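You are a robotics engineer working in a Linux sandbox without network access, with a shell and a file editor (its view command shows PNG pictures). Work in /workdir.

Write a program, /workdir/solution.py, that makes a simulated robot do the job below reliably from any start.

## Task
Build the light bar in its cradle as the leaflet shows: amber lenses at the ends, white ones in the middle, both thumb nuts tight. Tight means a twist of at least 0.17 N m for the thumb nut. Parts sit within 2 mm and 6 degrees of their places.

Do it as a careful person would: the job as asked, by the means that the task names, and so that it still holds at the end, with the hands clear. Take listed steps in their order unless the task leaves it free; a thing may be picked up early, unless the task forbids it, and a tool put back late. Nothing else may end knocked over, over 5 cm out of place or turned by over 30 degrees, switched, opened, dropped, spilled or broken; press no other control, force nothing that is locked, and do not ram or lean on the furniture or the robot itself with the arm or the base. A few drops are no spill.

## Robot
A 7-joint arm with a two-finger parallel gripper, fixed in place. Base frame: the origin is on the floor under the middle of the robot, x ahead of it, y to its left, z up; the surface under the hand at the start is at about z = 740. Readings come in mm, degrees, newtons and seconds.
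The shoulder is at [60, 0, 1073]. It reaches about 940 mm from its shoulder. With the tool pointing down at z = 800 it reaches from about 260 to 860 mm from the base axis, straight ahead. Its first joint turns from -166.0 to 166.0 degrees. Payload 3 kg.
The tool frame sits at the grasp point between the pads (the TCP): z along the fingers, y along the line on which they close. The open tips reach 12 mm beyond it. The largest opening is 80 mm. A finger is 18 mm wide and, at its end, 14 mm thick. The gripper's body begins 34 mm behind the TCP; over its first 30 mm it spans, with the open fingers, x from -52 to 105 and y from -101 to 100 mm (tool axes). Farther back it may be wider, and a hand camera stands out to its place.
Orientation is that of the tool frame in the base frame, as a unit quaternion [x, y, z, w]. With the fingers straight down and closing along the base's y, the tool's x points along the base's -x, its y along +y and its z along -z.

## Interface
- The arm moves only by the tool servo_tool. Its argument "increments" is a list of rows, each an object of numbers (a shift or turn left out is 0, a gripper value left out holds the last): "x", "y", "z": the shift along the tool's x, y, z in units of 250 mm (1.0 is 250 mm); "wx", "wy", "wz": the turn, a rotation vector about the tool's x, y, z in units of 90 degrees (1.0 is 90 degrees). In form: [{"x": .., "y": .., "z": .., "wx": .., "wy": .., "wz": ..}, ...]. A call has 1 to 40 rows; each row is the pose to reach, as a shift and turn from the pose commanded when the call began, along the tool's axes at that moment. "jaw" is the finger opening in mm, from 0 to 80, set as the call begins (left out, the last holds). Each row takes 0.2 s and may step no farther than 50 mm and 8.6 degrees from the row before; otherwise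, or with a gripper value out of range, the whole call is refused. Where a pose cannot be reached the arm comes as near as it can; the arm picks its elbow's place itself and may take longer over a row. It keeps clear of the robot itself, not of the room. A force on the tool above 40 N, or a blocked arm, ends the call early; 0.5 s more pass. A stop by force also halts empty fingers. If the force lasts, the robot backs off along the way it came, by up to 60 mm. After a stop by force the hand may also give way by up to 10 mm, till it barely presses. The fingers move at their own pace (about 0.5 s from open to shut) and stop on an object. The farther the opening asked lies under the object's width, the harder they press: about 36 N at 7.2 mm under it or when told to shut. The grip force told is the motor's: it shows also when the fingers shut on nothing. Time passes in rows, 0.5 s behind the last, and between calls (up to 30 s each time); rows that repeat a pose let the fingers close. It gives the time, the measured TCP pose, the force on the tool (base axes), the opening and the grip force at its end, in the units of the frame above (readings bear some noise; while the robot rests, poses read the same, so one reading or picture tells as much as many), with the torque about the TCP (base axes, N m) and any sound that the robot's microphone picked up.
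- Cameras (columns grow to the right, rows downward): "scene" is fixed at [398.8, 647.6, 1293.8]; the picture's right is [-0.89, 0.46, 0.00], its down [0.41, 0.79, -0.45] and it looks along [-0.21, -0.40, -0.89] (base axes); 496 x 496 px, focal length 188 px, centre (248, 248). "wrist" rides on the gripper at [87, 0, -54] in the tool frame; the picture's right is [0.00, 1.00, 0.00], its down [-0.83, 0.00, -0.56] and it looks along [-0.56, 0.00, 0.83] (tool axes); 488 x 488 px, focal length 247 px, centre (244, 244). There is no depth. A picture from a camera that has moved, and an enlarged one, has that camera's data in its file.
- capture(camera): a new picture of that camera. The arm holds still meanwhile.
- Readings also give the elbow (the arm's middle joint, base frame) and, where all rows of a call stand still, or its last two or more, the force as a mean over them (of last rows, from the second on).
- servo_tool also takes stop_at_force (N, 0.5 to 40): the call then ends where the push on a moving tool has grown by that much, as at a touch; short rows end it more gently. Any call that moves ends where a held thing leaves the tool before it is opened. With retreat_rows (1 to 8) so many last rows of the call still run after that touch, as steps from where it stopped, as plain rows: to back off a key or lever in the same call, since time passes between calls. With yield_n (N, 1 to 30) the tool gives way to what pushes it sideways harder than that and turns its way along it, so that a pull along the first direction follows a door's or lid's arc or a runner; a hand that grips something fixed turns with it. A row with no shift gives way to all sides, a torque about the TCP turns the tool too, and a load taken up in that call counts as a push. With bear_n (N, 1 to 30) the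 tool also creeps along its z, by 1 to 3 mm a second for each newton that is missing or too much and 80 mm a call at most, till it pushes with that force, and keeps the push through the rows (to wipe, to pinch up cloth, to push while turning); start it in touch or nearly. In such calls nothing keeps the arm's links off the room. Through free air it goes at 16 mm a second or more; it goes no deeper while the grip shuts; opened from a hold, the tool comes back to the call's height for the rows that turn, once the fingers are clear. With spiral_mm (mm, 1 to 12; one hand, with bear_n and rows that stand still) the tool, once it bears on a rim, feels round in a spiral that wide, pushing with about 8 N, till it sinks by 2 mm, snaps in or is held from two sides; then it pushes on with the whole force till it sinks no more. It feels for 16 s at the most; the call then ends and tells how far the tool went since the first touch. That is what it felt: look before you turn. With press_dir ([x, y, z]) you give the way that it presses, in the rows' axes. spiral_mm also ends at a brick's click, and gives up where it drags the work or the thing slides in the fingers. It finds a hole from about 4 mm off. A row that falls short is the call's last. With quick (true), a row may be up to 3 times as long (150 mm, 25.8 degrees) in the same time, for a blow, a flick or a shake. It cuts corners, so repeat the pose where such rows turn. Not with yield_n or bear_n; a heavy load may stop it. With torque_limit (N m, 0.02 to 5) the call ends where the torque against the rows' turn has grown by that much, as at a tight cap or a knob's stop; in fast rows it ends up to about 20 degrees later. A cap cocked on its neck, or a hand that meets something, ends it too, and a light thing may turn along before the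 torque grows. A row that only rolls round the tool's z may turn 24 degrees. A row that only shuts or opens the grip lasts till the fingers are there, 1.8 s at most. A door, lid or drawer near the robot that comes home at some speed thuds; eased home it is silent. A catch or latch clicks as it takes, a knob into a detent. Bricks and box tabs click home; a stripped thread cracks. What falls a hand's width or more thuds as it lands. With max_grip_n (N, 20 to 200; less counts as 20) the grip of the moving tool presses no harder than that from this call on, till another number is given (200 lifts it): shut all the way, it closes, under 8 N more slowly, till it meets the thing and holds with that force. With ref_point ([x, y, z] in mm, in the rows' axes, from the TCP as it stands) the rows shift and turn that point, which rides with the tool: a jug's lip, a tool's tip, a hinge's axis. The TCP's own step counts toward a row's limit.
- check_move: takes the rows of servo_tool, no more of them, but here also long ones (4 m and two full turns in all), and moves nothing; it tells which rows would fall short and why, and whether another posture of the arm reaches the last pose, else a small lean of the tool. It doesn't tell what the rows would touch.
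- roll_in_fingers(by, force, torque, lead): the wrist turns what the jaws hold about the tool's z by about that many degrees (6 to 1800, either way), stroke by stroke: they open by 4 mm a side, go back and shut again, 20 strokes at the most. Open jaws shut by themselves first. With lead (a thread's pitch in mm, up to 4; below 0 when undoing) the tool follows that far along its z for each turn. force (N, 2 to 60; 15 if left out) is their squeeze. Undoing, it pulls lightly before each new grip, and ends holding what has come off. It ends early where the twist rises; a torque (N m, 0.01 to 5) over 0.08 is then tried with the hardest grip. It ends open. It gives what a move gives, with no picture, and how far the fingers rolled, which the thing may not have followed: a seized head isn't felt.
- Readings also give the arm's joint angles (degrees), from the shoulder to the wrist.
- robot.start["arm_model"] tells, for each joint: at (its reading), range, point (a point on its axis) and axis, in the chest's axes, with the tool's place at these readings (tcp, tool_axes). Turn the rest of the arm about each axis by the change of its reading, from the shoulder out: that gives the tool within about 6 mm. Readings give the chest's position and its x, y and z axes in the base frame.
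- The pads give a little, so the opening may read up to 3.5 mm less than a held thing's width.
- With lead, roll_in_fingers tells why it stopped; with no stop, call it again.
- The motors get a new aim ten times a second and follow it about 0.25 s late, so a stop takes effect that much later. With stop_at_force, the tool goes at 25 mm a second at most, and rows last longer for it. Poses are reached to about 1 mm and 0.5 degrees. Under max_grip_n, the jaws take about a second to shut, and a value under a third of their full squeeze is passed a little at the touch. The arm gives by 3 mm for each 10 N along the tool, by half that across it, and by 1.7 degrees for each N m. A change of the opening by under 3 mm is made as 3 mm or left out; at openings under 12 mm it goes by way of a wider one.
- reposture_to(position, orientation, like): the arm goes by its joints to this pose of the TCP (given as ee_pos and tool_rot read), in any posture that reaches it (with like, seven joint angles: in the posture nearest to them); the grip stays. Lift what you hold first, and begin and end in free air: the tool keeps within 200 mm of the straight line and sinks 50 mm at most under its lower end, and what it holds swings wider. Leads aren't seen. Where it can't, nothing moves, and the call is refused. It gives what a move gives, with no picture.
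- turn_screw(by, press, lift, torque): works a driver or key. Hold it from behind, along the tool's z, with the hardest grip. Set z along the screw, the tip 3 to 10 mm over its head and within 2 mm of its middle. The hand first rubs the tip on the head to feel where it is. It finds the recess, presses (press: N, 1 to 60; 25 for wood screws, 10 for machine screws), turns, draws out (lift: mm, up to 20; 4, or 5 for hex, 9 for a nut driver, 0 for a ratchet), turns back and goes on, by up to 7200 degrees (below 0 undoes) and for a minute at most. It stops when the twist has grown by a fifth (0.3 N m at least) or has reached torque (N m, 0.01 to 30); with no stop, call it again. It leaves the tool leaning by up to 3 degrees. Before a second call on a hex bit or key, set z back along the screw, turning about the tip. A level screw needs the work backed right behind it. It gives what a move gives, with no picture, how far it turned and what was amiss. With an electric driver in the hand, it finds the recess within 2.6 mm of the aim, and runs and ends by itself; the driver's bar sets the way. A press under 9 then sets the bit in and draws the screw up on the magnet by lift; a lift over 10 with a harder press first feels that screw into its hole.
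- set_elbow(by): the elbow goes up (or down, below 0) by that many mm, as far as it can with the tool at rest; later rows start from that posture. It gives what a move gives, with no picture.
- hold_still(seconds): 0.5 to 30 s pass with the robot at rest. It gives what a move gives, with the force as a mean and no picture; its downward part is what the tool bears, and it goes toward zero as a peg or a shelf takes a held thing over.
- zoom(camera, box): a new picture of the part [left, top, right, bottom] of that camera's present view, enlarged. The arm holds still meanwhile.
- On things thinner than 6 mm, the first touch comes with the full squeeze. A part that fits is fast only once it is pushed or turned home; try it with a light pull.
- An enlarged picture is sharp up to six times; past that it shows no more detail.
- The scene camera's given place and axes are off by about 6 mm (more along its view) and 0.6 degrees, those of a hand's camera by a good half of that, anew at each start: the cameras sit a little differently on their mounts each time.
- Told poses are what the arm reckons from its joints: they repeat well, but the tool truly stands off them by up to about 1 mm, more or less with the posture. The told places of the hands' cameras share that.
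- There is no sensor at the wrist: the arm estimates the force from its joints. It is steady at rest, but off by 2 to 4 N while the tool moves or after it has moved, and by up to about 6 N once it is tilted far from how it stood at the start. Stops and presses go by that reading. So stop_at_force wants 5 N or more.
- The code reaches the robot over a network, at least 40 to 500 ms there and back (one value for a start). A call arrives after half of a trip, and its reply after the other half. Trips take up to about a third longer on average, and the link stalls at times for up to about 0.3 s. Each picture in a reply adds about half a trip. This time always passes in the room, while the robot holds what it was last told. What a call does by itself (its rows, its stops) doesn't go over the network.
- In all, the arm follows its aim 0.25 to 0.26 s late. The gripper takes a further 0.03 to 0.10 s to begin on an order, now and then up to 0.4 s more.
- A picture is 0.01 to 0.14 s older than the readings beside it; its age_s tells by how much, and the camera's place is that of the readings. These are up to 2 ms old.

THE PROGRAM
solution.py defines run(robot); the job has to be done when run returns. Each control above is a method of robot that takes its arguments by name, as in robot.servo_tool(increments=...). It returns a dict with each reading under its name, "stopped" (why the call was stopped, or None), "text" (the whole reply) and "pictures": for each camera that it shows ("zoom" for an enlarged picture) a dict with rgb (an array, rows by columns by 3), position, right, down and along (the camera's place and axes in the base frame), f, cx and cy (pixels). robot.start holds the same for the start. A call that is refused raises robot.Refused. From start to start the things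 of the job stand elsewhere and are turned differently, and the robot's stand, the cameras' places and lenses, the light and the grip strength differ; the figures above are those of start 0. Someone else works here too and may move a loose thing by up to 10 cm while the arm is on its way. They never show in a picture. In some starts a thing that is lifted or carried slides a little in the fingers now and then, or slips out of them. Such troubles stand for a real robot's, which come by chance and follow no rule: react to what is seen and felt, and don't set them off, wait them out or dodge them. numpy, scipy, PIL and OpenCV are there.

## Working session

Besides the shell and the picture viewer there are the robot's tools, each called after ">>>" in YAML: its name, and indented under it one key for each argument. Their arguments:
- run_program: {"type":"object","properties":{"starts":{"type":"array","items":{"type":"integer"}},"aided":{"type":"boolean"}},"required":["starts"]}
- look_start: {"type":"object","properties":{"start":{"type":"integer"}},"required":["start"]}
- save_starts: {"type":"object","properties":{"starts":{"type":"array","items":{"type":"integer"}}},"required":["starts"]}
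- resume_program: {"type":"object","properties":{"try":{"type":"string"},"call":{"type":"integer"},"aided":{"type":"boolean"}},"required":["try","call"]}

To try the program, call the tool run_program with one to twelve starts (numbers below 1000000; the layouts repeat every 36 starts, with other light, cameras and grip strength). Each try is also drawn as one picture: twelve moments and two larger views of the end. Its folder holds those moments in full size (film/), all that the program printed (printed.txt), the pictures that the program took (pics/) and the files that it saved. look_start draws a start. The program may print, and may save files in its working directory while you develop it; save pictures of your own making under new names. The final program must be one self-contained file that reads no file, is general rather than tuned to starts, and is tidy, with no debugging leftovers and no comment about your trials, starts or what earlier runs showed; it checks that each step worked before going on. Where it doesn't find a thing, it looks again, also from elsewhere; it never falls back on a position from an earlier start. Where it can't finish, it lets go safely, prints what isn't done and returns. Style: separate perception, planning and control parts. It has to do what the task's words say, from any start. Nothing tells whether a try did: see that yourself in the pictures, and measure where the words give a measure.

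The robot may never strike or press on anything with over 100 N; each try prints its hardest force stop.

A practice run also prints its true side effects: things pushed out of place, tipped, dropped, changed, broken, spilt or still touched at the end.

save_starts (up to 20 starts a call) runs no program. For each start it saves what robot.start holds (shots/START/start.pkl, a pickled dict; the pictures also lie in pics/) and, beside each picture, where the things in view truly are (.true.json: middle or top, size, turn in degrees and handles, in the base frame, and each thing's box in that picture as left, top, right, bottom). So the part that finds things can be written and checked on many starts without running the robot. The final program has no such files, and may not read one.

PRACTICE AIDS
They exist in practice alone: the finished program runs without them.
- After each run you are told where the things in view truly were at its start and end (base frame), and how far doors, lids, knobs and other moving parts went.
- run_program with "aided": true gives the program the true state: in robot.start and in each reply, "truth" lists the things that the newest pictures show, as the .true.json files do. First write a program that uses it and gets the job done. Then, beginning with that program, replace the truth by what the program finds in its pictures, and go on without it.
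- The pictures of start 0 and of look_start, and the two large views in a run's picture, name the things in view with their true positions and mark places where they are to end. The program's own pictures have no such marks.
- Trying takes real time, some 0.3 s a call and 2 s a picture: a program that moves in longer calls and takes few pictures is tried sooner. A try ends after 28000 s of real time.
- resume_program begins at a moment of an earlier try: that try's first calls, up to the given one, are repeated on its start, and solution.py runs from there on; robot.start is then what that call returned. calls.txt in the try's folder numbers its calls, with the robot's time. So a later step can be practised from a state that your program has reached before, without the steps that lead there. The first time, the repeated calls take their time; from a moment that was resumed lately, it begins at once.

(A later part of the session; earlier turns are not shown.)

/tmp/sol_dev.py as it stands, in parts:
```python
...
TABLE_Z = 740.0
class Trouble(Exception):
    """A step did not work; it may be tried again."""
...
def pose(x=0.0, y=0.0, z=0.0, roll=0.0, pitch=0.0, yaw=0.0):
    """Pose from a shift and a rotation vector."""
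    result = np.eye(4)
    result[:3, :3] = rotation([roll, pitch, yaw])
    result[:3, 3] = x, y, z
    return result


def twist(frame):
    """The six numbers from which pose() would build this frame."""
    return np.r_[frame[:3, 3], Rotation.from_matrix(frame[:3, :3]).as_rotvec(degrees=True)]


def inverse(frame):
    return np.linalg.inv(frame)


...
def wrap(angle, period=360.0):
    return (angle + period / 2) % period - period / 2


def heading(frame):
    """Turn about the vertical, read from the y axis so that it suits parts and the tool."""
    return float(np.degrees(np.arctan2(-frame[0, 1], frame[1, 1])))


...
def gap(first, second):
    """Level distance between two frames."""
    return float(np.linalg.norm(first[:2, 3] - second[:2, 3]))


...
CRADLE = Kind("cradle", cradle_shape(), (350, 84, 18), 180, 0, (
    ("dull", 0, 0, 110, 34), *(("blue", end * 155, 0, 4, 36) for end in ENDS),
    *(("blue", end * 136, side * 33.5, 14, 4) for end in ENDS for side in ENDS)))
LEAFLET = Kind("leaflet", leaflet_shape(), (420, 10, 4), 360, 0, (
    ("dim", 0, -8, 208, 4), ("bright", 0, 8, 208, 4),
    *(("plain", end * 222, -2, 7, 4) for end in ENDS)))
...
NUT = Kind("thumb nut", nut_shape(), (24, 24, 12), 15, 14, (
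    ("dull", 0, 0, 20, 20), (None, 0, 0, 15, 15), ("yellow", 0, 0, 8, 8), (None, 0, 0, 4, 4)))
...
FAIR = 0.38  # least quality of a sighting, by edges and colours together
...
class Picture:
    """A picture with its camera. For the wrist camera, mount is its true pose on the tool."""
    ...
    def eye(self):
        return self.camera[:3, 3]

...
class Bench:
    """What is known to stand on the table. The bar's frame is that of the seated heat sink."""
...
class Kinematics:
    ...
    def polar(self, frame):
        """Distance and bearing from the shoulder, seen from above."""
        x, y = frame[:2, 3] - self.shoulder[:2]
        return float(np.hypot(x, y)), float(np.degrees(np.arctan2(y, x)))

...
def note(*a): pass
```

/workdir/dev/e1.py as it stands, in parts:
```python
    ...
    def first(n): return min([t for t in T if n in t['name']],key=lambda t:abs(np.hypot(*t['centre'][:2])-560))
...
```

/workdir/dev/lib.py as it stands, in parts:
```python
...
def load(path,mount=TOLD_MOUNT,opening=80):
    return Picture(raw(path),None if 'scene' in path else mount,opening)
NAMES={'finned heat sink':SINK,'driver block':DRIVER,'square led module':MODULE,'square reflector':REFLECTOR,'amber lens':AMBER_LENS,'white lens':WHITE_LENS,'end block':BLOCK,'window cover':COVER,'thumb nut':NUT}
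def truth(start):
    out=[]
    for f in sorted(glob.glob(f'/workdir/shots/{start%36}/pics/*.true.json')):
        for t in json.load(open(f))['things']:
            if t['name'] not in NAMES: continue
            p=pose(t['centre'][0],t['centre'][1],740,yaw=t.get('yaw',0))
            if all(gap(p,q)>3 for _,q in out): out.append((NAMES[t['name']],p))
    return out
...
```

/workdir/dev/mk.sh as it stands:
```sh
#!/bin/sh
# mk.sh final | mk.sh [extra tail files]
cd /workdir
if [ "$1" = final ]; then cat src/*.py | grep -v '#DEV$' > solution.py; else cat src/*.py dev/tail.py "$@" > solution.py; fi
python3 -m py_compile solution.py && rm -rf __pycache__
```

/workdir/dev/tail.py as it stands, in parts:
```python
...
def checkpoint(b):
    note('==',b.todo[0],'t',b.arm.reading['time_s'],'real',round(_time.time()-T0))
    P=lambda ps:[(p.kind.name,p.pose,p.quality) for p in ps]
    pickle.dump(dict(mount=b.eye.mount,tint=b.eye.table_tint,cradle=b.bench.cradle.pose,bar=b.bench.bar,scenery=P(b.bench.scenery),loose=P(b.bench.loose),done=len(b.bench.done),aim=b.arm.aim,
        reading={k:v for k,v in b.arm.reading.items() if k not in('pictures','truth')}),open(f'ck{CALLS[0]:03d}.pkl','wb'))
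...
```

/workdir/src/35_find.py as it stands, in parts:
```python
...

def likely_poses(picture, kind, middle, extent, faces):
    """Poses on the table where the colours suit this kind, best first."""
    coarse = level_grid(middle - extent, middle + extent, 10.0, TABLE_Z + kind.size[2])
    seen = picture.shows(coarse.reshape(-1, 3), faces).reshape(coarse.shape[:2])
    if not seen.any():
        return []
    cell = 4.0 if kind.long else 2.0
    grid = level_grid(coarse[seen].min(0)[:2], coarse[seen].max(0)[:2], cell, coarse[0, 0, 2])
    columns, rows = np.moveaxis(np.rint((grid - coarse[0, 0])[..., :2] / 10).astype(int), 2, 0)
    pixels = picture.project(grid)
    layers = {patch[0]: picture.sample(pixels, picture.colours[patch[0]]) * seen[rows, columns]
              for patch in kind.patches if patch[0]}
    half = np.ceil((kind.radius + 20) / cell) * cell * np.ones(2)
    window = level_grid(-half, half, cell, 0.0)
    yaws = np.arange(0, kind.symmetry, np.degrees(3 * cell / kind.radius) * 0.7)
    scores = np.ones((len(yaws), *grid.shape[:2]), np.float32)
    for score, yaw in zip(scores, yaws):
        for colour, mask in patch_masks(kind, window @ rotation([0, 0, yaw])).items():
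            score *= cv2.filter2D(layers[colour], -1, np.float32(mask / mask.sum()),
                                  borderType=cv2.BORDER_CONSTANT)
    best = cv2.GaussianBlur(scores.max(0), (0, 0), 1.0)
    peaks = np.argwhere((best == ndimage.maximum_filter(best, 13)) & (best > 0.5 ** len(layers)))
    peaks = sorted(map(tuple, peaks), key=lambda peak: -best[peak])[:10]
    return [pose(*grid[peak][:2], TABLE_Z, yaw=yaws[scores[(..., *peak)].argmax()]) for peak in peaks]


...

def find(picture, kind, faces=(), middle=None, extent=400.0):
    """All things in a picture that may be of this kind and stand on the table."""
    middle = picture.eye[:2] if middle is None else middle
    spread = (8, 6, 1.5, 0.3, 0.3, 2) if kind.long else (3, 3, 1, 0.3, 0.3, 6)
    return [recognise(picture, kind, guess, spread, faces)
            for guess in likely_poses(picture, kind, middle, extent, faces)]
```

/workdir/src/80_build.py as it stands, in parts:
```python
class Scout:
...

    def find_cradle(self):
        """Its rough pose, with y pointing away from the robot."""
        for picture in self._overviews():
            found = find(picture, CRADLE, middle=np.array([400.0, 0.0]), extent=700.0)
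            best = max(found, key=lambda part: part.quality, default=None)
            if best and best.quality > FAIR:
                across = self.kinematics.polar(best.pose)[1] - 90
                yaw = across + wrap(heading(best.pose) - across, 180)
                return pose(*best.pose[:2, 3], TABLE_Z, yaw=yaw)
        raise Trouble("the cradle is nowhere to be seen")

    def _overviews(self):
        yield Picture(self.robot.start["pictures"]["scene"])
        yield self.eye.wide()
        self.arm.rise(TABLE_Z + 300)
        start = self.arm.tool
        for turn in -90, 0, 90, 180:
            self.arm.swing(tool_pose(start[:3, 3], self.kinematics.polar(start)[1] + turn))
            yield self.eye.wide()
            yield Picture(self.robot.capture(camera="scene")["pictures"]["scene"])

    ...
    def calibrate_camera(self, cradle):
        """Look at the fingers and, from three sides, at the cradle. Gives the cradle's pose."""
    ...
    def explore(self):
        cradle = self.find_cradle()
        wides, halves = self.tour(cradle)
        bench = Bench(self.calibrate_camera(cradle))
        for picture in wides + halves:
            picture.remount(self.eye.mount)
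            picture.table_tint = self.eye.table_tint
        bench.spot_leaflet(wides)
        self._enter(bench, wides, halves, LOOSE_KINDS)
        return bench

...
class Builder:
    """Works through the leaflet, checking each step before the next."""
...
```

View /workdir/view/lay.png

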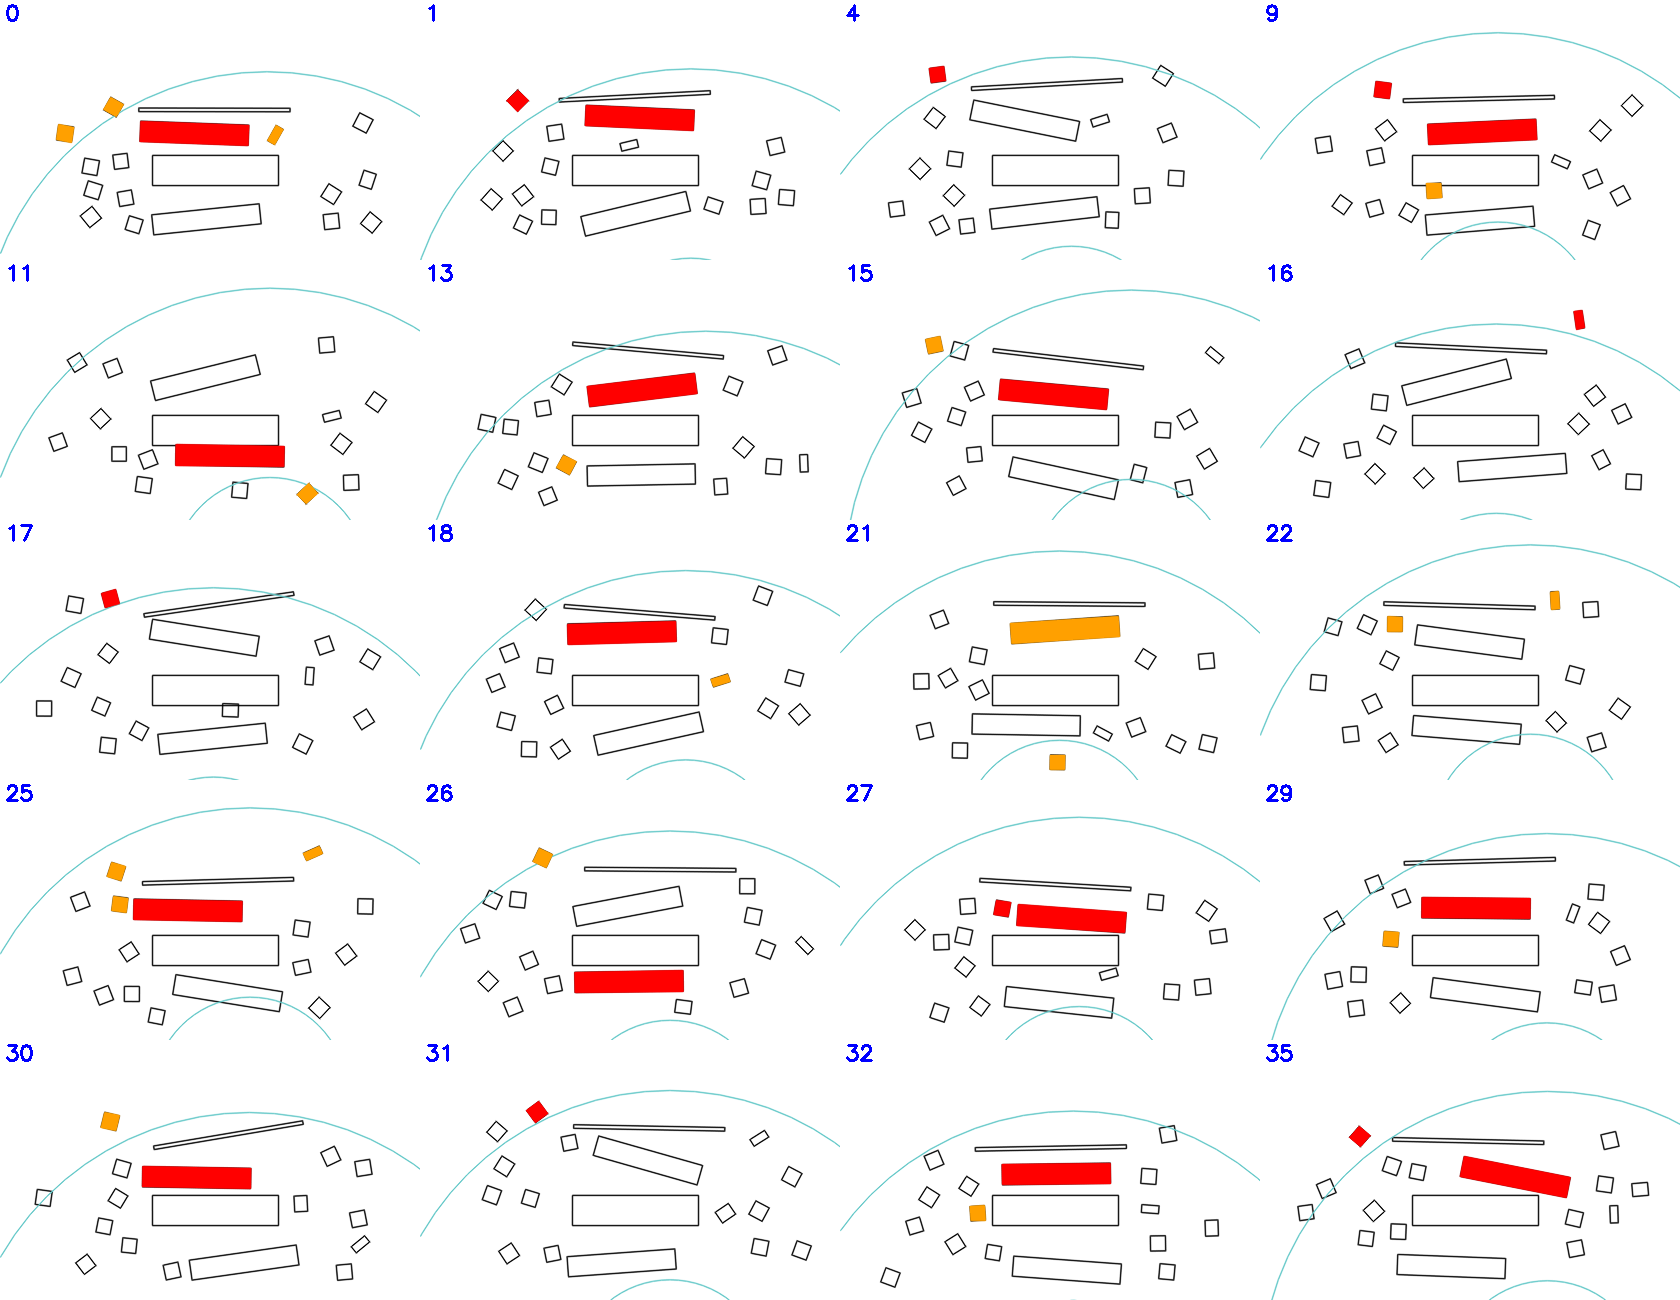

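```bash
cd /workdir && python3 - <<'EOF'
p='src/80_build.py'; s=open(p).read()
old=s[s.index('    def find_cradle(self):'):s.index('    def _overviews')]
new='''    def find_cradle(self):
        for picture in self._overviews():
            cradle = self._cradle_in([picture])
            if cradle is not None:
                return cradle
        raise Trouble("the cradle is nowhere to be seen")

    def _cradle_in(self, pictures, otherwise=None):
        """The cradle's rough pose, with y pointing away from the robot."""
        found = [part for picture in pictures for part in find(picture, CRADLE, extent=900.0)]
        best = max(found, key=lambda part: part.quality, default=None)
        if best is None or best.quality < FAIR:
            return otherwise
        across = self.kinematics.polar(best.pose)[1] - 90
        note('rough cradle', twist(best.pose), best.quality)  #DEV
        return pose(*best.pose[:2, 3], TABLE_Z, yaw=across + wrap(heading(best.pose) - across, 180))

'''
s=s.replace(old,new).replace("bench = Bench(self.calibrate_camera(cradle))","bench = Bench(self.calibrate_camera(self._cradle_in(wides, cradle)))")
open(p,'w').write(s)
p='src/35_find.py'; s=open(p).read()
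s=s.replace("def find(picture, kind, faces=(), middle=None, extent=400.0):","def find(picture, kind, faces=(), extent=400.0):").replace("    middle = picture.eye[:2] if middle is None else middle\n","")
s=s.replace("likely_poses(picture, kind, middle, extent, faces)]","likely_poses(picture, kind, extent, faces)]").replace("def likely_poses(picture, kind, middle, extent, faces):","def likely_poses(picture, kind, extent, faces):")
s=s.replace('''best first."""
    coarse =''','''best first."""
    middle = picture.eye[:2]
    coarse =''')
open(p,'w').write(s)
EOF
cd dev && cat > t12.py <<'EOF'
from lib import *
L=pickle.load(open('lay.pkl','rb'))
print([round(float(np.linalg.norm(Picture(pickle.load(open(f'/workdir/shots/{s}/start.pkl','rb'))['pictures']['scene']).eye[:2]-L[s][0][:2,3]))) for s in range(36)])
EOF
python3 t12.py; cat > survey.py <<'EOF'

def _b(s):
    s.bench=s.scout.explore(); checkpoint(s)
Builder.build=_b
Builder.withdraw=lambda s: None
EOF
./mk.sh dev/survey.py
```

```text
[191, 268, 601, 144, 310, 290, 469, 294, 862, 428, 638, 528, 727, 160, 367, 440, 749, 293, 246, 464, 611, 564, 500, 727, 705, 404, 131, 436, 517, 45, 214, 266, 654, 374, 580, 232]
```

>>> run_program:
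  starts: [1,4,9,11,16,17,18,25,27,30,31,35]
  aided: true

```text
start 1: the program ran to its end; ended at 30 s after 27 calls; force stops 0; side effects: none; picture: runs/015_start1/film.png
truly, at the start (base frame, mm): finned heat sink middle [233.0, 385.0, 776.0], turned -32.0 degrees; driver block middle [401.0, 247.0, 753.0], turned 26.0 degrees; square led module middle [57.0, 550.0, 747.0], turned 43.0 degrees; square reflector middle [227.0, 839.0, 748.0], turned -91.0 degrees; amber lens middle [544.0, 201.0, 746.0], turned -151.0 degrees; square led module middle [160.0, 646.0, 747.0], turned -59.0 degrees; square reflector middle [50.0, 644.0, 748.0], turned 82.0 degrees; white lens middle [486.0, 157.0, 746.0], turned 48.0 degrees; square led module middle [-8.0, 587.0, 747.0], turned -71.0 degrees; square reflector middle [-19.0, 698.0, 748.0], turned -87.0 degrees; white lens middle [559.0, 118.0, 746.0], turned 40.0 degrees; square led module middle [99.0, 770.0, 747.0], turned 180.0 degrees; square reflector middle [237.0, 702.0, 748.0], turned -127.0 degrees; amber lens middle [639.0, 239.0, 746.0], turned 148.0 degrees; window cover middle [431.0, 564.0, 759.0], turned -48.0 degrees; end block middle [356.0, 531.0, 758.0], turned -122.0 degrees
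truly, at the end (base frame, mm): finned heat sink middle [233.0, 385.0, 776.0], turned -32.0 degrees; driver block middle [401.0, 247.0, 753.0], turned 26.0 degrees; square led module middle [57.0, 550.0, 747.0], turned 43.0 degrees; square reflector middle [227.0, 839.0, 748.0], turned -91.0 degrees; amber lens middle [544.0, 201.0, 746.0], turned -151.0 degrees; square led module middle [160.0, 646.0, 747.0], turned -59.0 degrees; square reflector middle [50.0, 644.0, 748.0], turned 82.0 degrees; white lens middle [486.0, 157.0, 746.0], turned 48.0 degrees; square led module middle [-8.0, 587.0, 747.0], turned -71.0 degrees; square reflector middle [-19.0, 698.0, 748.0], turned -87.0 degrees; white lens middle [559.0, 118.0, 746.0], turned 40.0 degrees; square led module middle [99.0, 770.0, 747.0], turned 180.0 degrees; square reflector middle [237.0, 702.0, 748.0], turned -127.0 degrees; amber lens middle [639.0, 239.0, 746.0], turned 148.0 degrees; window cover middle [431.0, 564.0, 759.0], turned -48.0 degrees; end block middle [356.0, 531.0, 758.0], turned -122.0 degrees
The light bar is built and both thumb nuts are tight.

start 4: the program ran to its end; ended at 28 s after 27 calls; force stops 0; side effects: none; picture: runs/015_start4/film.png
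truly, at the start (base frame, mm): finned heat sink middle [261.0, 311.0, 776.0], turned -38.0 degrees; driver block middle [381.0, 165.0, 753.0], turned -47.0 degrees; square led module middle [82.0, 436.0, 747.0], turned -38.0 degrees; square reflector middle [29.0, 491.0, 748.0], turned -108.0 degrees; amber lens middle [589.0, 123.0, 746.0], turned -48.0 degrees; square led module middle [-24.0, 607.0, 747.0], turned -37.0 degrees; square reflector middle [101.0, 641.0, 748.0], turned 91.0 degrees; white lens middle [488.0, 154.0, 746.0], turned 139.0 degrees; square led module middle [319.0, 793.0, 747.0], turned 143.0 degrees; square reflector middle [229.0, 713.0, 748.0], turned -172.0 degrees; white lens middle [660.0, 230.0, 746.0], turned -113.0 degrees; square led module middle [189.0, 592.0, 747.0], turned 38.0 degrees; square reflector middle [116.0, 522.0, 748.0], turned -178.0 degrees; amber lens middle [763.0, 351.0, 746.0], turned 13.0 degrees; window cover middle [402.0, 532.0, 759.0], turned 124.0 degrees; end block middle [551.0, 385.0, 758.0], turned 63.0 degrees
truly, at the end (base frame, mm): finned heat sink middle [261.0, 311.0, 776.0], turned -38.0 degrees; driver block middle [381.0, 165.0, 753.0], turned -47.0 degrees; square led module middle [82.0, 436.0, 747.0], turned -38.0 degrees; square reflector middle [29.0, 491.0, 748.0], turned -108.0 degrees; amber lens middle [589.0, 123.0, 746.0], turned -48.0 degrees; square led module middle [-24.0, 607.0, 747.0], turned -37.0 degrees; square reflector middle [101.0, 641.0, 748.0], turned 91.0 degrees; white lens middle [488.0, 154.0, 746.0], turned 139.0 degrees; square led module middle [319.0, 793.0, 747.0], turned 143.0 degrees; square reflector middle [229.0, 713.0, 748.0], turned -172.0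 degrees; white lens middle [660.0, 230.0, 746.0], turned -113.0 degrees; square led module middle [189.0, 592.0, 747.0], turned 38.0 degrees; square reflector middle [116.0, 522.0, 748.0], turned -178.0 degrees; amber lens middle [763.0, 351.0, 746.0], turned 13.0 degrees; window cover middle [402.0, 532.0, 759.0], turned 124.0 degrees; end block middle [551.0, 385.0, 758.0], turned 63.0 degrees
The light bar is built and both thumb nuts are tight.

start 9: the program ran to its end; ended at 24 s after 27 calls; force stops 0; side effects: none; picture: runs/015_start9/film.png
truly, at the start (base frame, mm): finned heat sink middle [290.0, -157.0, 776.0], turned -130.0 degrees; driver block middle [54.0, -359.0, 753.0], turned -155.0 degrees; square led module middle [445.0, -32.0, 747.0], turned -164.0 degrees; square reflector middle [620.0, -76.0, 748.0], turned -123.0 degrees; amber lens middle [152.0, -461.0, 746.0], turned -112.0 degrees; square led module middle [591.0, 84.0, 747.0], turned 10.0 degrees; square reflector middle [652.0, -148.0, 748.0], turned 172.0 degrees; white lens middle [65.0, -483.0, 746.0], turned 73.0 degrees; square led module middle [520.0, 27.0, 747.0], turned -29.0 degrees; square reflector middle [745.0, 3.0, 748.0], turned 144.0 degrees; white lens middle [233.0, -571.0, 746.0], turned -177.0 degrees; square led module middle [439.0, -125.0, 747.0], turned -131.0 degrees; square reflector middle [738.0, -220.0, 748.0], turned 38.0 degrees; amber lens middle [220.0, -682.0, 746.0], turned 90.0 degrees; window cover middle [461.0, -335.0, 759.0], turned -132.0 degrees; end block middle [248.0, -432.0, 758.0], turned -68.0 degrees
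truly, at the end (base frame, mm): finned heat sink middle [290.0, -157.0, 776.0], turned -130.0 degrees; driver block middle [54.0, -359.0, 753.0], turned -155.0 degrees; square led module middle [445.0, -32.0, 747.0], turned -164.0 degrees; amber lens middle [152.0, -461.0, 746.0], turned -112.0 degrees; white lens middle [65.0, -483.0, 746.0], turned 73.0 degrees; square led module middle [520.0, 27.0, 747.0], turned -29.0 degrees; white lens middle [233.0, -571.0, 746.0], turned -177.0 degrees; square led module middle [439.0, -125.0, 747.0], turned -131.0 degrees; square reflector middle [738.0, -220.0, 748.0], turned 38.0 degrees; amber lens middle [220.0, -682.0, 746.0], turned 90.0 degrees; window cover middle [461.0, -335.0, 759.0], turned -132.0 degrees; end block middle [248.0, -432.0, 758.0], turned -68.0 degrees; end block middle [172.0, -328.0, 758.0], turned -146.0 degrees; thumb nut middle [282.0, -518.0, 746.0], turned 80.0 degrees; thumb nut middle [348.0, -485.0, 746.0], turned -176.0 degrees; leaflet middle [601.0, -470.0, 873.0], turned -134.0 degrees
The light bar is built and both thumb nuts are tight.

start 11: the program ran to its end; ended at 30 s after 27 calls; force stops 0; side effects: none; picture: runs/015_start11/film.png
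truly, at the start (base frame, mm): finned heat sink middle [388.0, 117.0, 776.0], turned 90.0 degrees; driver block middle [287.0, -100.0, 753.0], turned -136.0 degrees; square led module middle [418.0, 595.0, 747.0], turned -159.0 degrees; square reflector middle [293.0, 88.0, 748.0], turned 86.0 degrees; amber lens middle [427.0, -192.0, 746.0], turned 54.0 degrees; square led module middle [485.0, 478.0, 747.0], turned 134.0 degrees; square reflector middle [626.0, 447.0, 748.0], turned -68.0 degrees; white lens middle [320.0, -221.0, 746.0], turned -87.0 degrees; square led module middle [388.0, 425.0, 747.0], turned 1.0 degrees; square reflector middle [374.0, 344.0, 748.0], turned -68.0 degrees; white lens middle [545.0, -286.0, 746.0], turned 146.0 degrees; square led module middle [640.0, 546.0, 747.0], turned 122.0 degrees; square reflector middle [303.0, 355.0, 748.0], turned -7.0 degrees; amber lens middle [701.0, -146.0, 746.0], turned 96.0 degrees; window cover middle [604.0, 189.0, 759.0], turned -75.0 degrees; end block middle [503.0, -164.0, 758.0], turned -165.0 degrees
truly, at the end (base frame, mm): finned heat sink middle [388.0, 117.0, 776.0], turned 90.0 degrees; driver block middle [287.0, -100.0, 753.0], turned -136.0 degrees; square led module middle [418.0, 595.0, 747.0], turned -159.0 degrees; square reflector middle [293.0, 88.0, 748.0], turned 86.0 degrees; amber lens middle [427.0, -192.0, 746.0], turned 54.0 degrees; square led module middle [485.0, 478.0, 747.0], turned 134.0 degrees; square reflector middle [626.0, 447.0, 748.0], turned -68.0 degrees; white lens middle [320.0, -221.0, 746.0], turned -87.0 degrees; square led module middle [388.0, 425.0, 747.0], turned 1.0 degrees; square reflector middle [374.0, 344.0, 748.0], turned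 -68.0 degrees; white lens middle [545.0, -286.0, 746.0], turned 146.0 degrees; square led module middle [640.0, 546.0, 747.0], turned 122.0 degrees; square reflector middle [303.0, 355.0, 748.0], turned -7.0 degrees; amber lens middle [701.0, -146.0, 746.0], turned 96.0 degrees; window cover middle [604.0, 189.0, 759.0], turned -75.0 degrees; end block middle [503.0, -164.0, 758.0], turned -165.0 degrees
The light bar is built and both thumb nuts are tight.

start 16: the program ran to its end; ended at 39 s after 27 calls; force stops 0; side effects: none; picture: runs/015_start16/film.png
truly, at the start (base frame, mm): finned heat sink middle [457.0, -47.0, 776.0], turned 94.0 degrees; driver block middle [477.0, -294.0, 753.0], turned -63.0 degrees; square led module middle [550.0, 301.0, 747.0], turned -117.0 degrees; square reflector middle [518.0, 517.0, 748.0], turned 66.0 degrees; amber lens middle [604.0, -352.0, 746.0], turned -155.0 degrees; square led module middle [429.0, 199.0, 747.0], turned -48.0 degrees; square reflector middle [401.0, 481.0, 748.0], turned 172.0 degrees; white lens middle [415.0, -384.0, 746.0], turned -93.0 degrees; square led module middle [442.0, 334.0, 747.0], turned -134.0 degrees; square reflector middle [640.0, 320.0, 748.0], turned -7.0 degrees; white lens middle [577.0, -232.0, 746.0], turned -47.0 degrees; square led module middle [509.0, 397.0, 747.0], turned -170.0 degrees; square reflector middle [762.0, 388.0, 748.0], turned -68.0 degrees; amber lens middle [655.0, -278.0, 746.0], turned 37.0 degrees; window cover middle [695.0, 106.0, 759.0], turned -76.0 degrees; end block middle [866.0, -236.0, 758.0], turned -82.0 degrees
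truly, at the end (base frame, mm): finned heat sink middle [457.0, -47.0, 776.0], turned 94.0 degrees; driver block middle [477.0, -294.0, 753.0], turned -63.0 degrees; square led module middle [550.0, 301.0, 747.0], turned -117.0 degrees; square reflector middle [518.0, 517.0, 748.0], turned 66.0 degrees; amber lens middle [604.0, -352.0, 746.0], turned -155.0 degrees; square led module middle [429.0, 199.0, 747.0], turned -48.0 degrees; square reflector middle [401.0, 481.0, 748.0], turned 172.0 degrees; white lens middle [415.0, -384.0, 746.0], turned -93.0 degrees; square led module middle [442.0, 334.0, 747.0], turned -134.0 degrees; white lens middle [577.0, -232.0, 746.0], turned -47.0 degrees; square led module middle [509.0, 397.0, 747.0], turned -170.0 degrees; amber lens middle [655.0, -278.0, 746.0], turned 37.0 degrees; window cover middle [695.0, 106.0, 759.0], turned -76.0 degrees; end block middle [866.0, -236.0, 758.0], turned -82.0 degrees; end block middle [640.0, -175.0, 758.0], turned 89.0 degrees; thumb nut middle [573.0, -167.0, 746.0], turned 57.0 degrees
The light bar is built and both thumb nuts are tight.

start 17: the program ran to its end; ended at 40 s after 26 calls; force stops 0; side effects: none; picture: runs/015_start17/film.png
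truly, at the start (base frame, mm): finned heat sink middle [324.0, 268.0, 776.0], turned -39.0 degrees; driver block middle [415.0, 289.0, 753.0], turned 43.0 degrees; square led module middle [286.0, 641.0, 747.0], turned -172.0 degrees; square reflector middle [105.0, 460.0, 748.0], turned -51.0 degrees; amber lens middle [660.0, 9.0, 746.0], turned 77.0 degrees; square led module middle [168.0, 550.0, 747.0], turned -158.0 degrees; square reflector middle [52.0, 658.0, 748.0], turned -135.0 degrees; white lens middle [491.0, 81.0, 746.0], turned 19.0 degrees; square led module middle [398.0, 744.0, 747.0], turned 60.0 degrees; square reflector middle [166.0, 666.0, 748.0], turned 111.0 degrees; white lens middle [727.0, 232.0, 746.0], turned -26.0 degrees; square led module middle [195.0, 428.0, 747.0], turned -73.0 degrees; square reflector middle [316.0, 802.0, 748.0], turned -55.0 degrees; amber lens middle [790.0, 115.0, 746.0], turned -166.0 degrees; window cover middle [506.0, 483.0, 759.0], turned -54.0 degrees; end block middle [638.0, 201.0, 758.0], turned 131.0 degrees
truly, at the end (base frame, mm): finned heat sink middle [324.0, 268.0, 776.0], turned -39.0 degrees; driver block middle [415.0, 289.0, 753.0], turned 43.0 degrees; square led module middle [286.0, 641.0, 747.0], turned -172.0 degrees; square reflector middle [105.0, 460.0, 748.0], turned -51.0 degrees; amber lens middle [660.0, 9.0, 746.0], turned 77.0 degrees; square led module middle [168.0, 550.0, 747.0], turned -158.0 degrees; square reflector middle [52.0, 658.0, 748.0], turned -135.0 degrees; white lens middle [491.0, 81.0, 746.0], turned 19.0 degrees; square led module middle [398.0, 744.0, 747.0], turned 60.0 degrees; square reflector middle [166.0, 666.0, 748.0], turned 111.0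 degrees; white lens middle [727.0, 232.0, 746.0], turned -26.0 degrees; square led module middle [195.0, 428.0, 747.0], turned -73.0 degrees; square reflector middle [316.0, 802.0, 748.0], turned -55.0 degrees; amber lens middle [790.0, 115.0, 746.0], turned -166.0 degrees; window cover middle [506.0, 483.0, 759.0], turned -54.0 degrees; end block middle [638.0, 201.0, 758.0], turned 131.0 degrees
The light bar is built and both thumb nuts are tight.

start 18: the program ran to its end; ended at 30 s after 27 calls; force stops 0; side effects: none; picture: runs/015_start18/film.png
truly, at the start (base frame, mm): finned heat sink middle [227.0, 317.0, 776.0], turned -32.0 degrees; driver block middle [624.0, 143.0, 753.0], turned 30.0 degrees; square led module middle [22.0, 458.0, 747.0], turned 169.0 degrees; square reflector middle [-40.0, 519.0, 748.0], turned 44.0 degrees; amber lens middle [513.0, 134.0, 746.0], turned -76.0 degrees; square led module middle [96.0, 558.0, 747.0], turned 161.0 degrees; square reflector middle [-31.0, 619.0, 748.0], turned 121.0 degrees; white lens middle [563.0, 61.0, 746.0], turned 176.0 degrees; square led module middle [154.0, 653.0, 747.0], turned 39.0 degrees; square reflector middle [245.0, 782.0, 748.0], turned -177.0 degrees; white lens middle [558.0, 371.0, 746.0], turned -51.0 degrees; square led module middle [23.0, 715.0, 747.0], turned 68.0 degrees; square reflector middle [109.0, 748.0, 748.0], turned 67.0 degrees; amber lens middle [722.0, 367.0, 746.0], turned -65.0 degrees; window cover middle [371.0, 569.0, 759.0], turned -43.0 degrees; end block middle [473.0, 282.0, 758.0], turned 63.0 degrees
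truly, at the end (base frame, mm): finned heat sink middle [227.0, 317.0, 776.0], turned -32.0 degrees; driver block middle [624.0, 143.0, 753.0], turned 30.0 degrees; square led module middle [22.0, 458.0, 747.0], turned 169.0 degrees; square reflector middle [-40.0, 519.0, 748.0], turned 44.0 degrees; amber lens middle [513.0, 134.0, 746.0], turned -76.0 degrees; square led module middle [96.0, 558.0, 747.0], turned 161.0 degrees; square reflector middle [-31.0, 619.0, 748.0], turned 121.0 degrees; white lens middle [563.0, 61.0, 746.0], turned 176.0 degrees; square led module middle [154.0, 653.0, 747.0], turned 39.0 degrees; square reflector middle [245.0, 782.0, 748.0], turned -177.0 degrees; white lens middle [558.0, 371.0, 746.0], turned -51.0 degrees; square led module middle [23.0, 715.0, 747.0], turned 68.0 degrees; square reflector middle [109.0, 748.0, 748.0], turned 67.0 degrees; amber lens middle [722.0, 367.0, 746.0], turned -65.0 degrees; window cover middle [371.0, 569.0, 759.0], turned -43.0 degrees; end block middle [473.0, 282.0, 758.0], turned 63.0 degrees
The light bar is built and both thumb nuts are tight.

start 25: the program ran to its end; ended at 31 s after 27 calls; force stops 0; side effects: none; picture: runs/015_start25/film.png
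truly, at the start (base frame, mm): finned heat sink middle [341.0, 63.0, 776.0], turned -99.0 degrees; driver block middle [413.0, -143.0, 753.0], turned -168.0 degrees; square led module middle [276.0, 260.0, 747.0], turned 169.0 degrees; square reflector middle [387.0, 494.0, 748.0], turned -165.0 degrees; amber lens middle [449.0, -266.0, 746.0], turned -53.0 degrees; square led module middle [678.0, 373.0, 747.0], turned 162.0 degrees; square reflector middle [334.0, 407.0, 748.0], turned -159.0 degrees; white lens middle [301.0, -192.0, 746.0], turned -43.0 degrees; square led module middle [455.0, 337.0, 747.0], turned 33.0 degrees; square reflector middle [594.0, 473.0, 748.0], turned -159.0 degrees; white lens middle [583.0, -319.0, 746.0], turned -91.0 degrees; square led module middle [587.0, 363.0, 747.0], turned 173.0 degrees; square reflector middle [338.0, 329.0, 748.0], turned -90.0 degrees; amber lens middle [521.0, -142.0, 746.0], turned -98.0 degrees; window cover middle [571.0, 174.0, 759.0], turned -91.0 degrees; end block middle [730.0, -173.0, 758.0], turned -156.0 degrees
truly, at the end (base frame, mm): finned heat sink middle [341.0, 63.0, 776.0], turned -99.0 degrees; driver block middle [413.0, -143.0, 753.0], turned -168.0 degrees; square led module middle [276.0, 260.0, 747.0], turned 169.0 degrees; square reflector middle [387.0, 494.0, 748.0], turned -165.0 degrees; amber lens middle [449.0, -266.0, 746.0], turned -53.0 degrees; square led module middle [678.0, 373.0, 747.0], turned 162.0 degrees; square reflector middle [334.0, 407.0, 748.0], turned -159.0 degrees; white lens middle [301.0, -192.0, 746.0], turned -43.0 degrees; square led module middle [455.0, 337.0, 747.0], turned 33.0 degrees; square reflector middle [594.0, 473.0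, 748.0], turned -159.0 degrees; white lens middle [583.0, -319.0, 746.0], turned -91.0 degrees; square led module middle [587.0, 363.0, 747.0], turned 173.0 degrees; square reflector middle [338.0, 329.0, 748.0], turned -90.0 degrees; amber lens middle [521.0, -142.0, 746.0], turned -98.0 degrees; window cover middle [571.0, 174.0, 759.0], turned -91.0 degrees; end block middle [608.0, -163.0, 758.0], turned 88.0 degrees
The light bar is built and both thumb nuts are tight.

start 27: the program ran to its end; ended at 34 s after 27 calls; force stops 0; side effects: none; picture: runs/015_start27/film.png
truly, at the start (base frame, mm): finned heat sink middle [299.0, -159.0, 776.0], turned -141.0 degrees; driver block middle [117.0, -602.0, 753.0], turned 143.0 degrees; square led module middle [447.0, 4.0, 747.0], turned -171.0 degrees; square reflector middle [513.0, 97.0, 748.0], turned 117.0 degrees; amber lens middle [99.0, -401.0, 746.0], turned 41.0 degrees; square led module middle [595.0, -231.0, 747.0], turned 125.0 degrees; square reflector middle [616.0, -101.0, 748.0], turned -57.0 degrees; white lens middle [48.0, -472.0, 746.0], turned 141.0 degrees; square led module middle [553.0, -43.0, 747.0], turned 7.0 degrees; square reflector middle [648.0, -45.0, 748.0], turned 47.0 degrees; white lens middle [307.0, -545.0, 746.0], turned -140.0 degrees; square led module middle [724.0, -17.0, 747.0], turned 1.0 degrees; square reflector middle [667.0, -167.0, 748.0], turned 49.0 degrees; amber lens middle [190.0, -629.0, 746.0], turned 11.0 degrees; window cover middle [439.0, -347.0, 759.0], turned -139.0 degrees; end block middle [257.0, -312.0, 758.0], turned -29.0 degrees
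truly, at the end (base frame, mm): finned heat sink middle [299.0, -159.0, 776.0], turned -141.0 degrees; driver block middle [117.0, -602.0, 753.0], turned 143.0 degrees; square led module middle [447.0, 4.0, 747.0], turned -171.0 degrees; amber lens middle [99.0, -401.0, 746.0], turned 41.0 degrees; square led module middle [595.0, -231.0, 747.0], turned 125.0 degrees; white lens middle [48.0, -472.0, 746.0], turned 141.0 degrees; white lens middle [307.0, -545.0, 746.0], turned -140.0 degrees; square reflector middle [667.0, -167.0, 748.0], turned 49.0 degrees; amber lens middle [190.0, -629.0, 746.0], turned 11.0 degrees; window cover middle [439.0, -347.0, 759.0], turned -139.0 degrees; end block middle [257.0, -312.0, 758.0], turned -29.0 degrees; end block middle [174.0, -343.0, 758.0], turned 168.0 degrees; thumb nut middle [379.0, -619.0, 746.0], turned -160.0 degrees; thumb nut middle [254.0, -441.0, 746.0], turned 142.0 degrees; leaflet middle [590.0, -452.0, 873.0], turned -138.0 degrees
The light bar is built and both thumb nuts are tight.

start 30: the program ran to its end; ended at 28 s after 27 calls; force stops 0; side effects: none; picture: runs/015_start30/film.png
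truly, at the start (base frame, mm): finned heat sink middle [318.0, 278.0, 776.0], turned -37.0 degrees; driver block middle [545.0, 282.0, 753.0], turned 138.0 degrees; square led module middle [126.0, 537.0, 747.0], turned 129.0 degrees; square reflector middle [263.0, 703.0, 748.0], turned 29.0 degrees; amber lens middle [628.0, 139.0, 746.0], turned 146.0 degrees; square led module middle [197.0, 652.0, 747.0], turned -76.0 degrees; square reflector middle [52.0, 799.0, 748.0], turned -53.0 degrees; white lens middle [496.0, 62.0, 746.0], turned -40.0 degrees; square led module middle [4.0, 586.0, 747.0], turned -8.0 degrees; square reflector middle [160.0, 403.0, 748.0], turned -33.0 degrees; white lens middle [697.0, 316.0, 746.0], turned -20.0 degrees; square led module middle [115.0, 624.0, 747.0], turned 124.0 degrees; square reflector middle [333.0, 818.0, 748.0], turned 31.0 degrees; amber lens middle [738.0, 229.0, 746.0], turned 144.0 degrees; window cover middle [392.0, 538.0, 759.0], turned -46.0 degrees; end block middle [582.0, 85.0, 758.0], turned -96.0 degrees
truly, at the end (base frame, mm): finned heat sink middle [318.0, 278.0, 776.0], turned -37.0 degrees; driver block middle [545.0, 282.0, 753.0], turned 138.0 degrees; square led module middle [126.0, 537.0, 747.0], turned 129.0 degrees; square reflector middle [263.0, 703.0, 748.0], turned 29.0 degrees; amber lens middle [628.0, 139.0, 746.0], turned 146.0 degrees; square led module middle [197.0, 652.0, 747.0], turned -76.0 degrees; square reflector middle [52.0, 799.0, 748.0], turned -53.0 degrees; white lens middle [496.0, 62.0, 746.0], turned -40.0 degrees; square led module middle [4.0, 586.0, 747.0], turned -8.0 degrees; square reflector middle [160.0, 403.0, 748.0], turned -33.0 degrees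; white lens middle [697.0, 316.0, 746.0], turned -20.0 degrees; square led module middle [115.0, 624.0, 747.0], turned 124.0 degrees; square reflector middle [333.0, 818.0, 748.0], turned 31.0 degrees; amber lens middle [738.0, 229.0, 746.0], turned 144.0 degrees; window cover middle [392.0, 538.0, 759.0], turned -46.0 degrees; end block middle [582.0, 85.0, 758.0], turned -96.0 degrees
The light bar is built and both thumb nuts are tight.

start 31: the program ran to its end; ended at 32 s after 27 calls; force stops 0; side effects: none; picture: runs/015_start31/film.png
truly, at the start (base frame, mm): finned heat sink middle [190.0, 319.0, 776.0], turned -41.0 degrees; driver block middle [491.0, 212.0, 753.0], turned 79.0 degrees; square led module middle [138.0, 625.0, 747.0], turned 28.0 degrees; square reflector middle [-12.0, 559.0, 748.0], turned -102.0 degrees; amber lens middle [492.0, 77.0, 746.0], turned 124.0 degrees; square led module middle [324.0, 657.0, 747.0], turned -124.0 degrees; square reflector middle [69.0, 707.0, 748.0], turned 25.0 degrees; white lens middle [567.0, -11.0, 746.0], turned -65.0 degrees; square led module middle [72.0, 473.0, 747.0], turned 56.0 degrees; square reflector middle [150.0, 739.0, 748.0], turned -77.0 degrees; white lens middle [693.0, 153.0, 746.0], turned -73.0 degrees; square led module middle [204.0, 822.0, 747.0], turned 94.0 degrees; square reflector middle [321.0, 781.0, 748.0], turned 171.0 degrees; amber lens middle [561.0, 150.0, 746.0], turned -163.0 degrees; window cover middle [443.0, 468.0, 759.0], turned 119.0 degrees; end block middle [705.0, 292.0, 758.0], turned -103.0 degrees
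truly, at the end (base frame, mm): finned heat sink middle [190.0, 319.0, 776.0], turned -41.0 degrees; driver block middle [491.0, 212.0, 753.0], turned 79.0 degrees; square led module middle [138.0, 625.0, 747.0], turned 28.0 degrees; square reflector middle [-12.0, 559.0, 748.0], turned -102.0 degrees; amber lens middle [492.0, 77.0, 746.0], turned 124.0 degrees; square led module middle [324.0, 657.0, 747.0], turned -124.0 degrees; square reflector middle [69.0, 707.0, 748.0], turned 25.0 degrees; white lens middle [567.0, -11.0, 746.0], turned -65.0 degrees; square led module middle [72.0, 473.0, 747.0], turned 56.0 degrees; square reflector middle [150.0, 739.0, 748.0], turned -77.0 degrees; white lens middle [693.0, 153.0, 746.0], turned -73.0 degrees; square led module middle [204.0, 822.0, 747.0], turned 94.0 degrees; square reflector middle [321.0, 781.0, 748.0], turned 171.0 degrees; amber lens middle [561.0, 150.0, 746.0], turned -163.0 degrees; window cover middle [443.0, 468.0, 759.0], turned 119.0 degrees; end block middle [705.0, 292.0, 758.0], turned -103.0 degrees
The light bar is built and both thumb nuts are tight.

start 35: the program ran to its end; ended at 28 s after 27 calls; force stops 0; side effects: none; picture: runs/015_start35/film.png
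truly, at the start (base frame, mm): finned heat sink middle [96.0, 407.0, 776.0], turned -48.0 degrees; driver block middle [615.0, 180.0, 753.0], turned 49.0 degrees; square led module middle [-78.0, 801.0, 747.0], turned 52.0 degrees; square reflector middle [63.0, 580.0, 748.0], turned 42.0 degrees; amber lens middle [430.0, 255.0, 746.0], turned -149.0 degrees; square led module middle [-13.0, 631.0, 747.0], turned -53.0 degrees; square reflector middle [57.0, 669.0, 748.0], turned -4.0 degrees; white lens middle [372.0, 194.0, 746.0], turned -125.0 degrees; square led module middle [219.0, 657.0, 747.0], turned -147.0 degrees; square reflector middle [9.0, 807.0, 748.0], turned -23.0 degrees; white lens middle [557.0, 260.0, 746.0], turned -54.0 degrees; square led module middle [178.0, 841.0, 747.0], turned -87.0 degrees; square reflector middle [181.0, 720.0, 748.0], turned 115.0 degrees; amber lens middle [654.0, 335.0, 746.0], turned -33.0 degrees; window cover middle [398.0, 453.0, 759.0], turned 123.0 degrees; end block middle [515.0, 184.0, 758.0], turned 136.0 degrees
truly, at the end (base frame, mm): finned heat sink middle [96.0, 407.0, 776.0], turned -48.0 degrees; driver block middle [615.0, 180.0, 753.0], turned 49.0 degrees; square led module middle [-78.0, 801.0, 747.0], turned 52.0 degrees; square reflector middle [63.0, 580.0, 748.0], turned 42.0 degrees; amber lens middle [430.0, 255.0, 746.0], turned -149.0 degrees; square led module middle [-13.0, 631.0, 747.0], turned -53.0 degrees; square reflector middle [57.0, 669.0, 748.0], turned -4.0 degrees; white lens middle [372.0, 194.0, 746.0], turned -125.0 degrees; square led module middle [219.0, 657.0, 747.0], turned -147.0 degrees; square reflector middle [9.0, 807.0, 748.0], turned -23.0 degrees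; white lens middle [557.0, 260.0, 746.0], turned -54.0 degrees; square led module middle [178.0, 841.0, 747.0], turned -87.0 degrees; square reflector middle [181.0, 720.0, 748.0], turned 115.0 degrees; amber lens middle [654.0, 335.0, 746.0], turned -33.0 degrees; window cover middle [398.0, 453.0, 759.0], turned 123.0 degrees; end block middle [515.0, 184.0, 758.0], turned 136.0 degrees
The light bar is built and both thumb nuts are tight.
```

```bash
cd /workdir/dev && cat > cmp.py <<'EOF'
from lib import *
NAMES['leaflet']=LEAFLET
def run_truth(d):
    T=[]
    for l in open(d+'/truth.txt'):
        for n,c,y,t in eval(l.split(' ',1)[1]):
            if n not in NAMES: 
                continue
            p=pose(c[0],c[1],740,yaw=y or 0)
            if n=='leaflet': p=p@pose(y=-95)
            if all(gap(p,q)>3 for _,q in T): T.append((NAMES[n],p))
    return T
if __name__=='__main__':
  for d in sys.argv[1:]:
    c=pickle.load(open(sorted(glob.glob(d+'/ck*.pkl'))[0],'rb')); T=run_truth(d); line=f"{d.split('/')[-1]} n={len(c['loose'])} T={len(T)}"; used=set()
    for k,p in T:
        m=[(gap(p,q),i,q,ql) for i,(n,q,ql) in enumerate(c['loose']+c['scenery']) if n==k.name]
        g,i,q,ql=min(m,key=lambda x:x[0]) if m else (999,0,None,0)
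        if k is LEAFLET: line+=f" leaf {twist(inverse(c['cradle'])@p)[[0,1,5]].round()} err {twist(inverse(p)@q).round(1) if m else None}"
        elif g>8: line+=f' MISS {k.name} {twist(inverse(c["cradle"])@p)[:2].round()}'
        else:
            used.add(i); dy=wrap(heading(q)-heading(p),k.symmetry)
            if g>4 or ql<.45 or (abs(dy)>4 and k is not NUT): line+=f' [{k.name} g{g:.1f} y{dy:.0f} q{ql:.2f}]'
    for i,(n,q,ql) in enumerate(c['loose']):
        if i not in used: line+=f' FALSE {n} {twist(inverse(c["cradle"])@q)[:2].round()} {ql:.2f}'
    print(line)
EOF
python3 cmp.py ../runs/015_*; cut -c1-200 ../runs/015_start17/log.txt; grep -h '!!' ../runs/015*/log.txt | cut -c1-250; cat ../runs/015*/truth.txt | tr '(' '\n' | cut -d, -f1 | sort | uniq -c | sort -rn | head -20; grep -h -o '"name": "leaflet"[^}]*' ../runs/015_start9/pics/*.json ../shots/*/pics/*.true.json | head -2
```

```text
015_start1 n=18 T=16 MISS window cover [  6. 141.] FALSE thumb nut [246.  84.] 0.70 FALSE thumb nut [198.  76.] 0.76 FALSE end block [221. -16.] 0.53
015_start11 n=19 T=16 FALSE thumb nut [145. 182.] 0.68 FALSE thumb nut [222. 119.] 0.75 FALSE end block [231. -61.] 0.58
015_start16 n=18 T=16 MISS window cover [-55. 133.] FALSE thumb nut [146. 148.] 0.69 FALSE end block [224.  78.] 0.65 FALSE thumb nut [217.  10.] 0.82
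015_start17 n=18 T=16 MISS window cover [-34. 138.] FALSE thumb nut [253. 232.] 0.65 FALSE thumb nut [189. 106.] 0.67 FALSE end block [308. -59.] 0.46
015_start18 n=18 T=16 MISS window cover [-39. 153.] FALSE thumb nut [281. 217.] 0.58 FALSE end block [ 252. -101.] 0.63 FALSE thumb nut [163. 156.] 0.64
015_start25 n=18 T=17 MISS window cover [-73. 108.] [end block g4.0 y0 q0.60] [end block g3.5 y1 q0.43] FALSE thumb nut [146. 111.] 0.71 FALSE thumb nut [325. 215.] 0.65
015_start27 n=17 T=16 MISS heat sink [   1. -138.] MISS window cover [36. 94.] FALSE thumb nut [270. 244.] 0.67 FALSE end block [220. -96.] 0.69 FALSE thumb nut [233.  30.] 0.83
015_start30 n=16 T=16 MISS reflector [-292.  252.] MISS window cover [-53.  96.] MISS end block [402. -91.] FALSE thumb nut [240. 131.] 0.67 FALSE thumb nut [173. 100.] 0.70 FALSE end block [306. -70.] 0.53
015_start31 n=19 T=16 MISS window cover [ 32. 133.] FALSE window cover [ 64. 123.] 0.40 FALSE thumb nut [237. 129.] 0.73 FALSE thumb nut [289.  95.] 0.76 FALSE end block [280. -89.] 0.60
015_start35 n=18 T=16 MISS heat sink [ -70. -156.] [window cover g1.5 y1 q0.43] [end block g1.3 y1 q0.45] FALSE thumb nut [229. 211.] 0.65 FALSE thumb nut [293. 291.] 0.65 FALSE end block [ 183. -142.] 0.60
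015_start4 n=18 T=16 [LED module g4.7 y-0 q0.88] [white lens g4.1 y0 q0.75] [amber lens g4.7 y0 q0.70] MISS window cover [-91. 148.] [end block g2.9 y1 q0.44] FALSE end block [265.  26.] 0.52 FALSE thumb nut [237. 181.] 0.65 FALSE thumb nut [148.  74.] 0.58
015_start9 n=18 T=16 MISS window cover [ 10. 100.] FALSE thumb nut [267. 104.] 0.73 FALSE thumb nut [197. 127.] 0.73 FALSE end block [ 210. -109.] 0.70
[0 p0] rough cradle [424.41 357.34 738.38   0.21  -0.1  135.05] 0.5851016656422346
[16 p12] rough cradle [432.85 358.14 741.78   0.06   0.   135.26] 0.869985349579825
[19 p13] fingers 0.8409817053072607
[21 p14] fingers 0.8666578709005772
[22 p15] cradle 0.7960439770019364 139
[24 p16] cradle 0.6629064648534929 184
[26 p17] cradle 0.7811810225166186 134
[26 p17] mount [-2.53  1.61  5.53 -0.05 -0.12  0.28] [432.6  361.68 739.8   -0.04  -0.03 -44.9 ] 1.3162946961389594
[26 p17] bench [('heat sink', 324.0, 267.0, 0.6), ('LED module', 286.0, 641.0, 0.92), ('LED module', 397.0, 745.0, 0.89), ('reflector', 166.0, 666.0, 0.72), ('reflector', 315.0, 802.0, 0.59), ('LED mo
[26 p17] == heat sink t 38.6 real 112
[26 p17] == end real 112
    816 'square reflector'
    816 'square led module'
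    408 'white lens'
    408 'amber lens'
    204 'window cover'
    204 'finned heat sink'
    204 'end block'
    204 'driver block'
     12 9 [
     12 8 [
     12 7 [
     12 6 [
     12 5 [
     12 4 [
     12 3 [
     12 2 [
     12 17 [
     12 16 [
     12 15 [
     12 14 [
```

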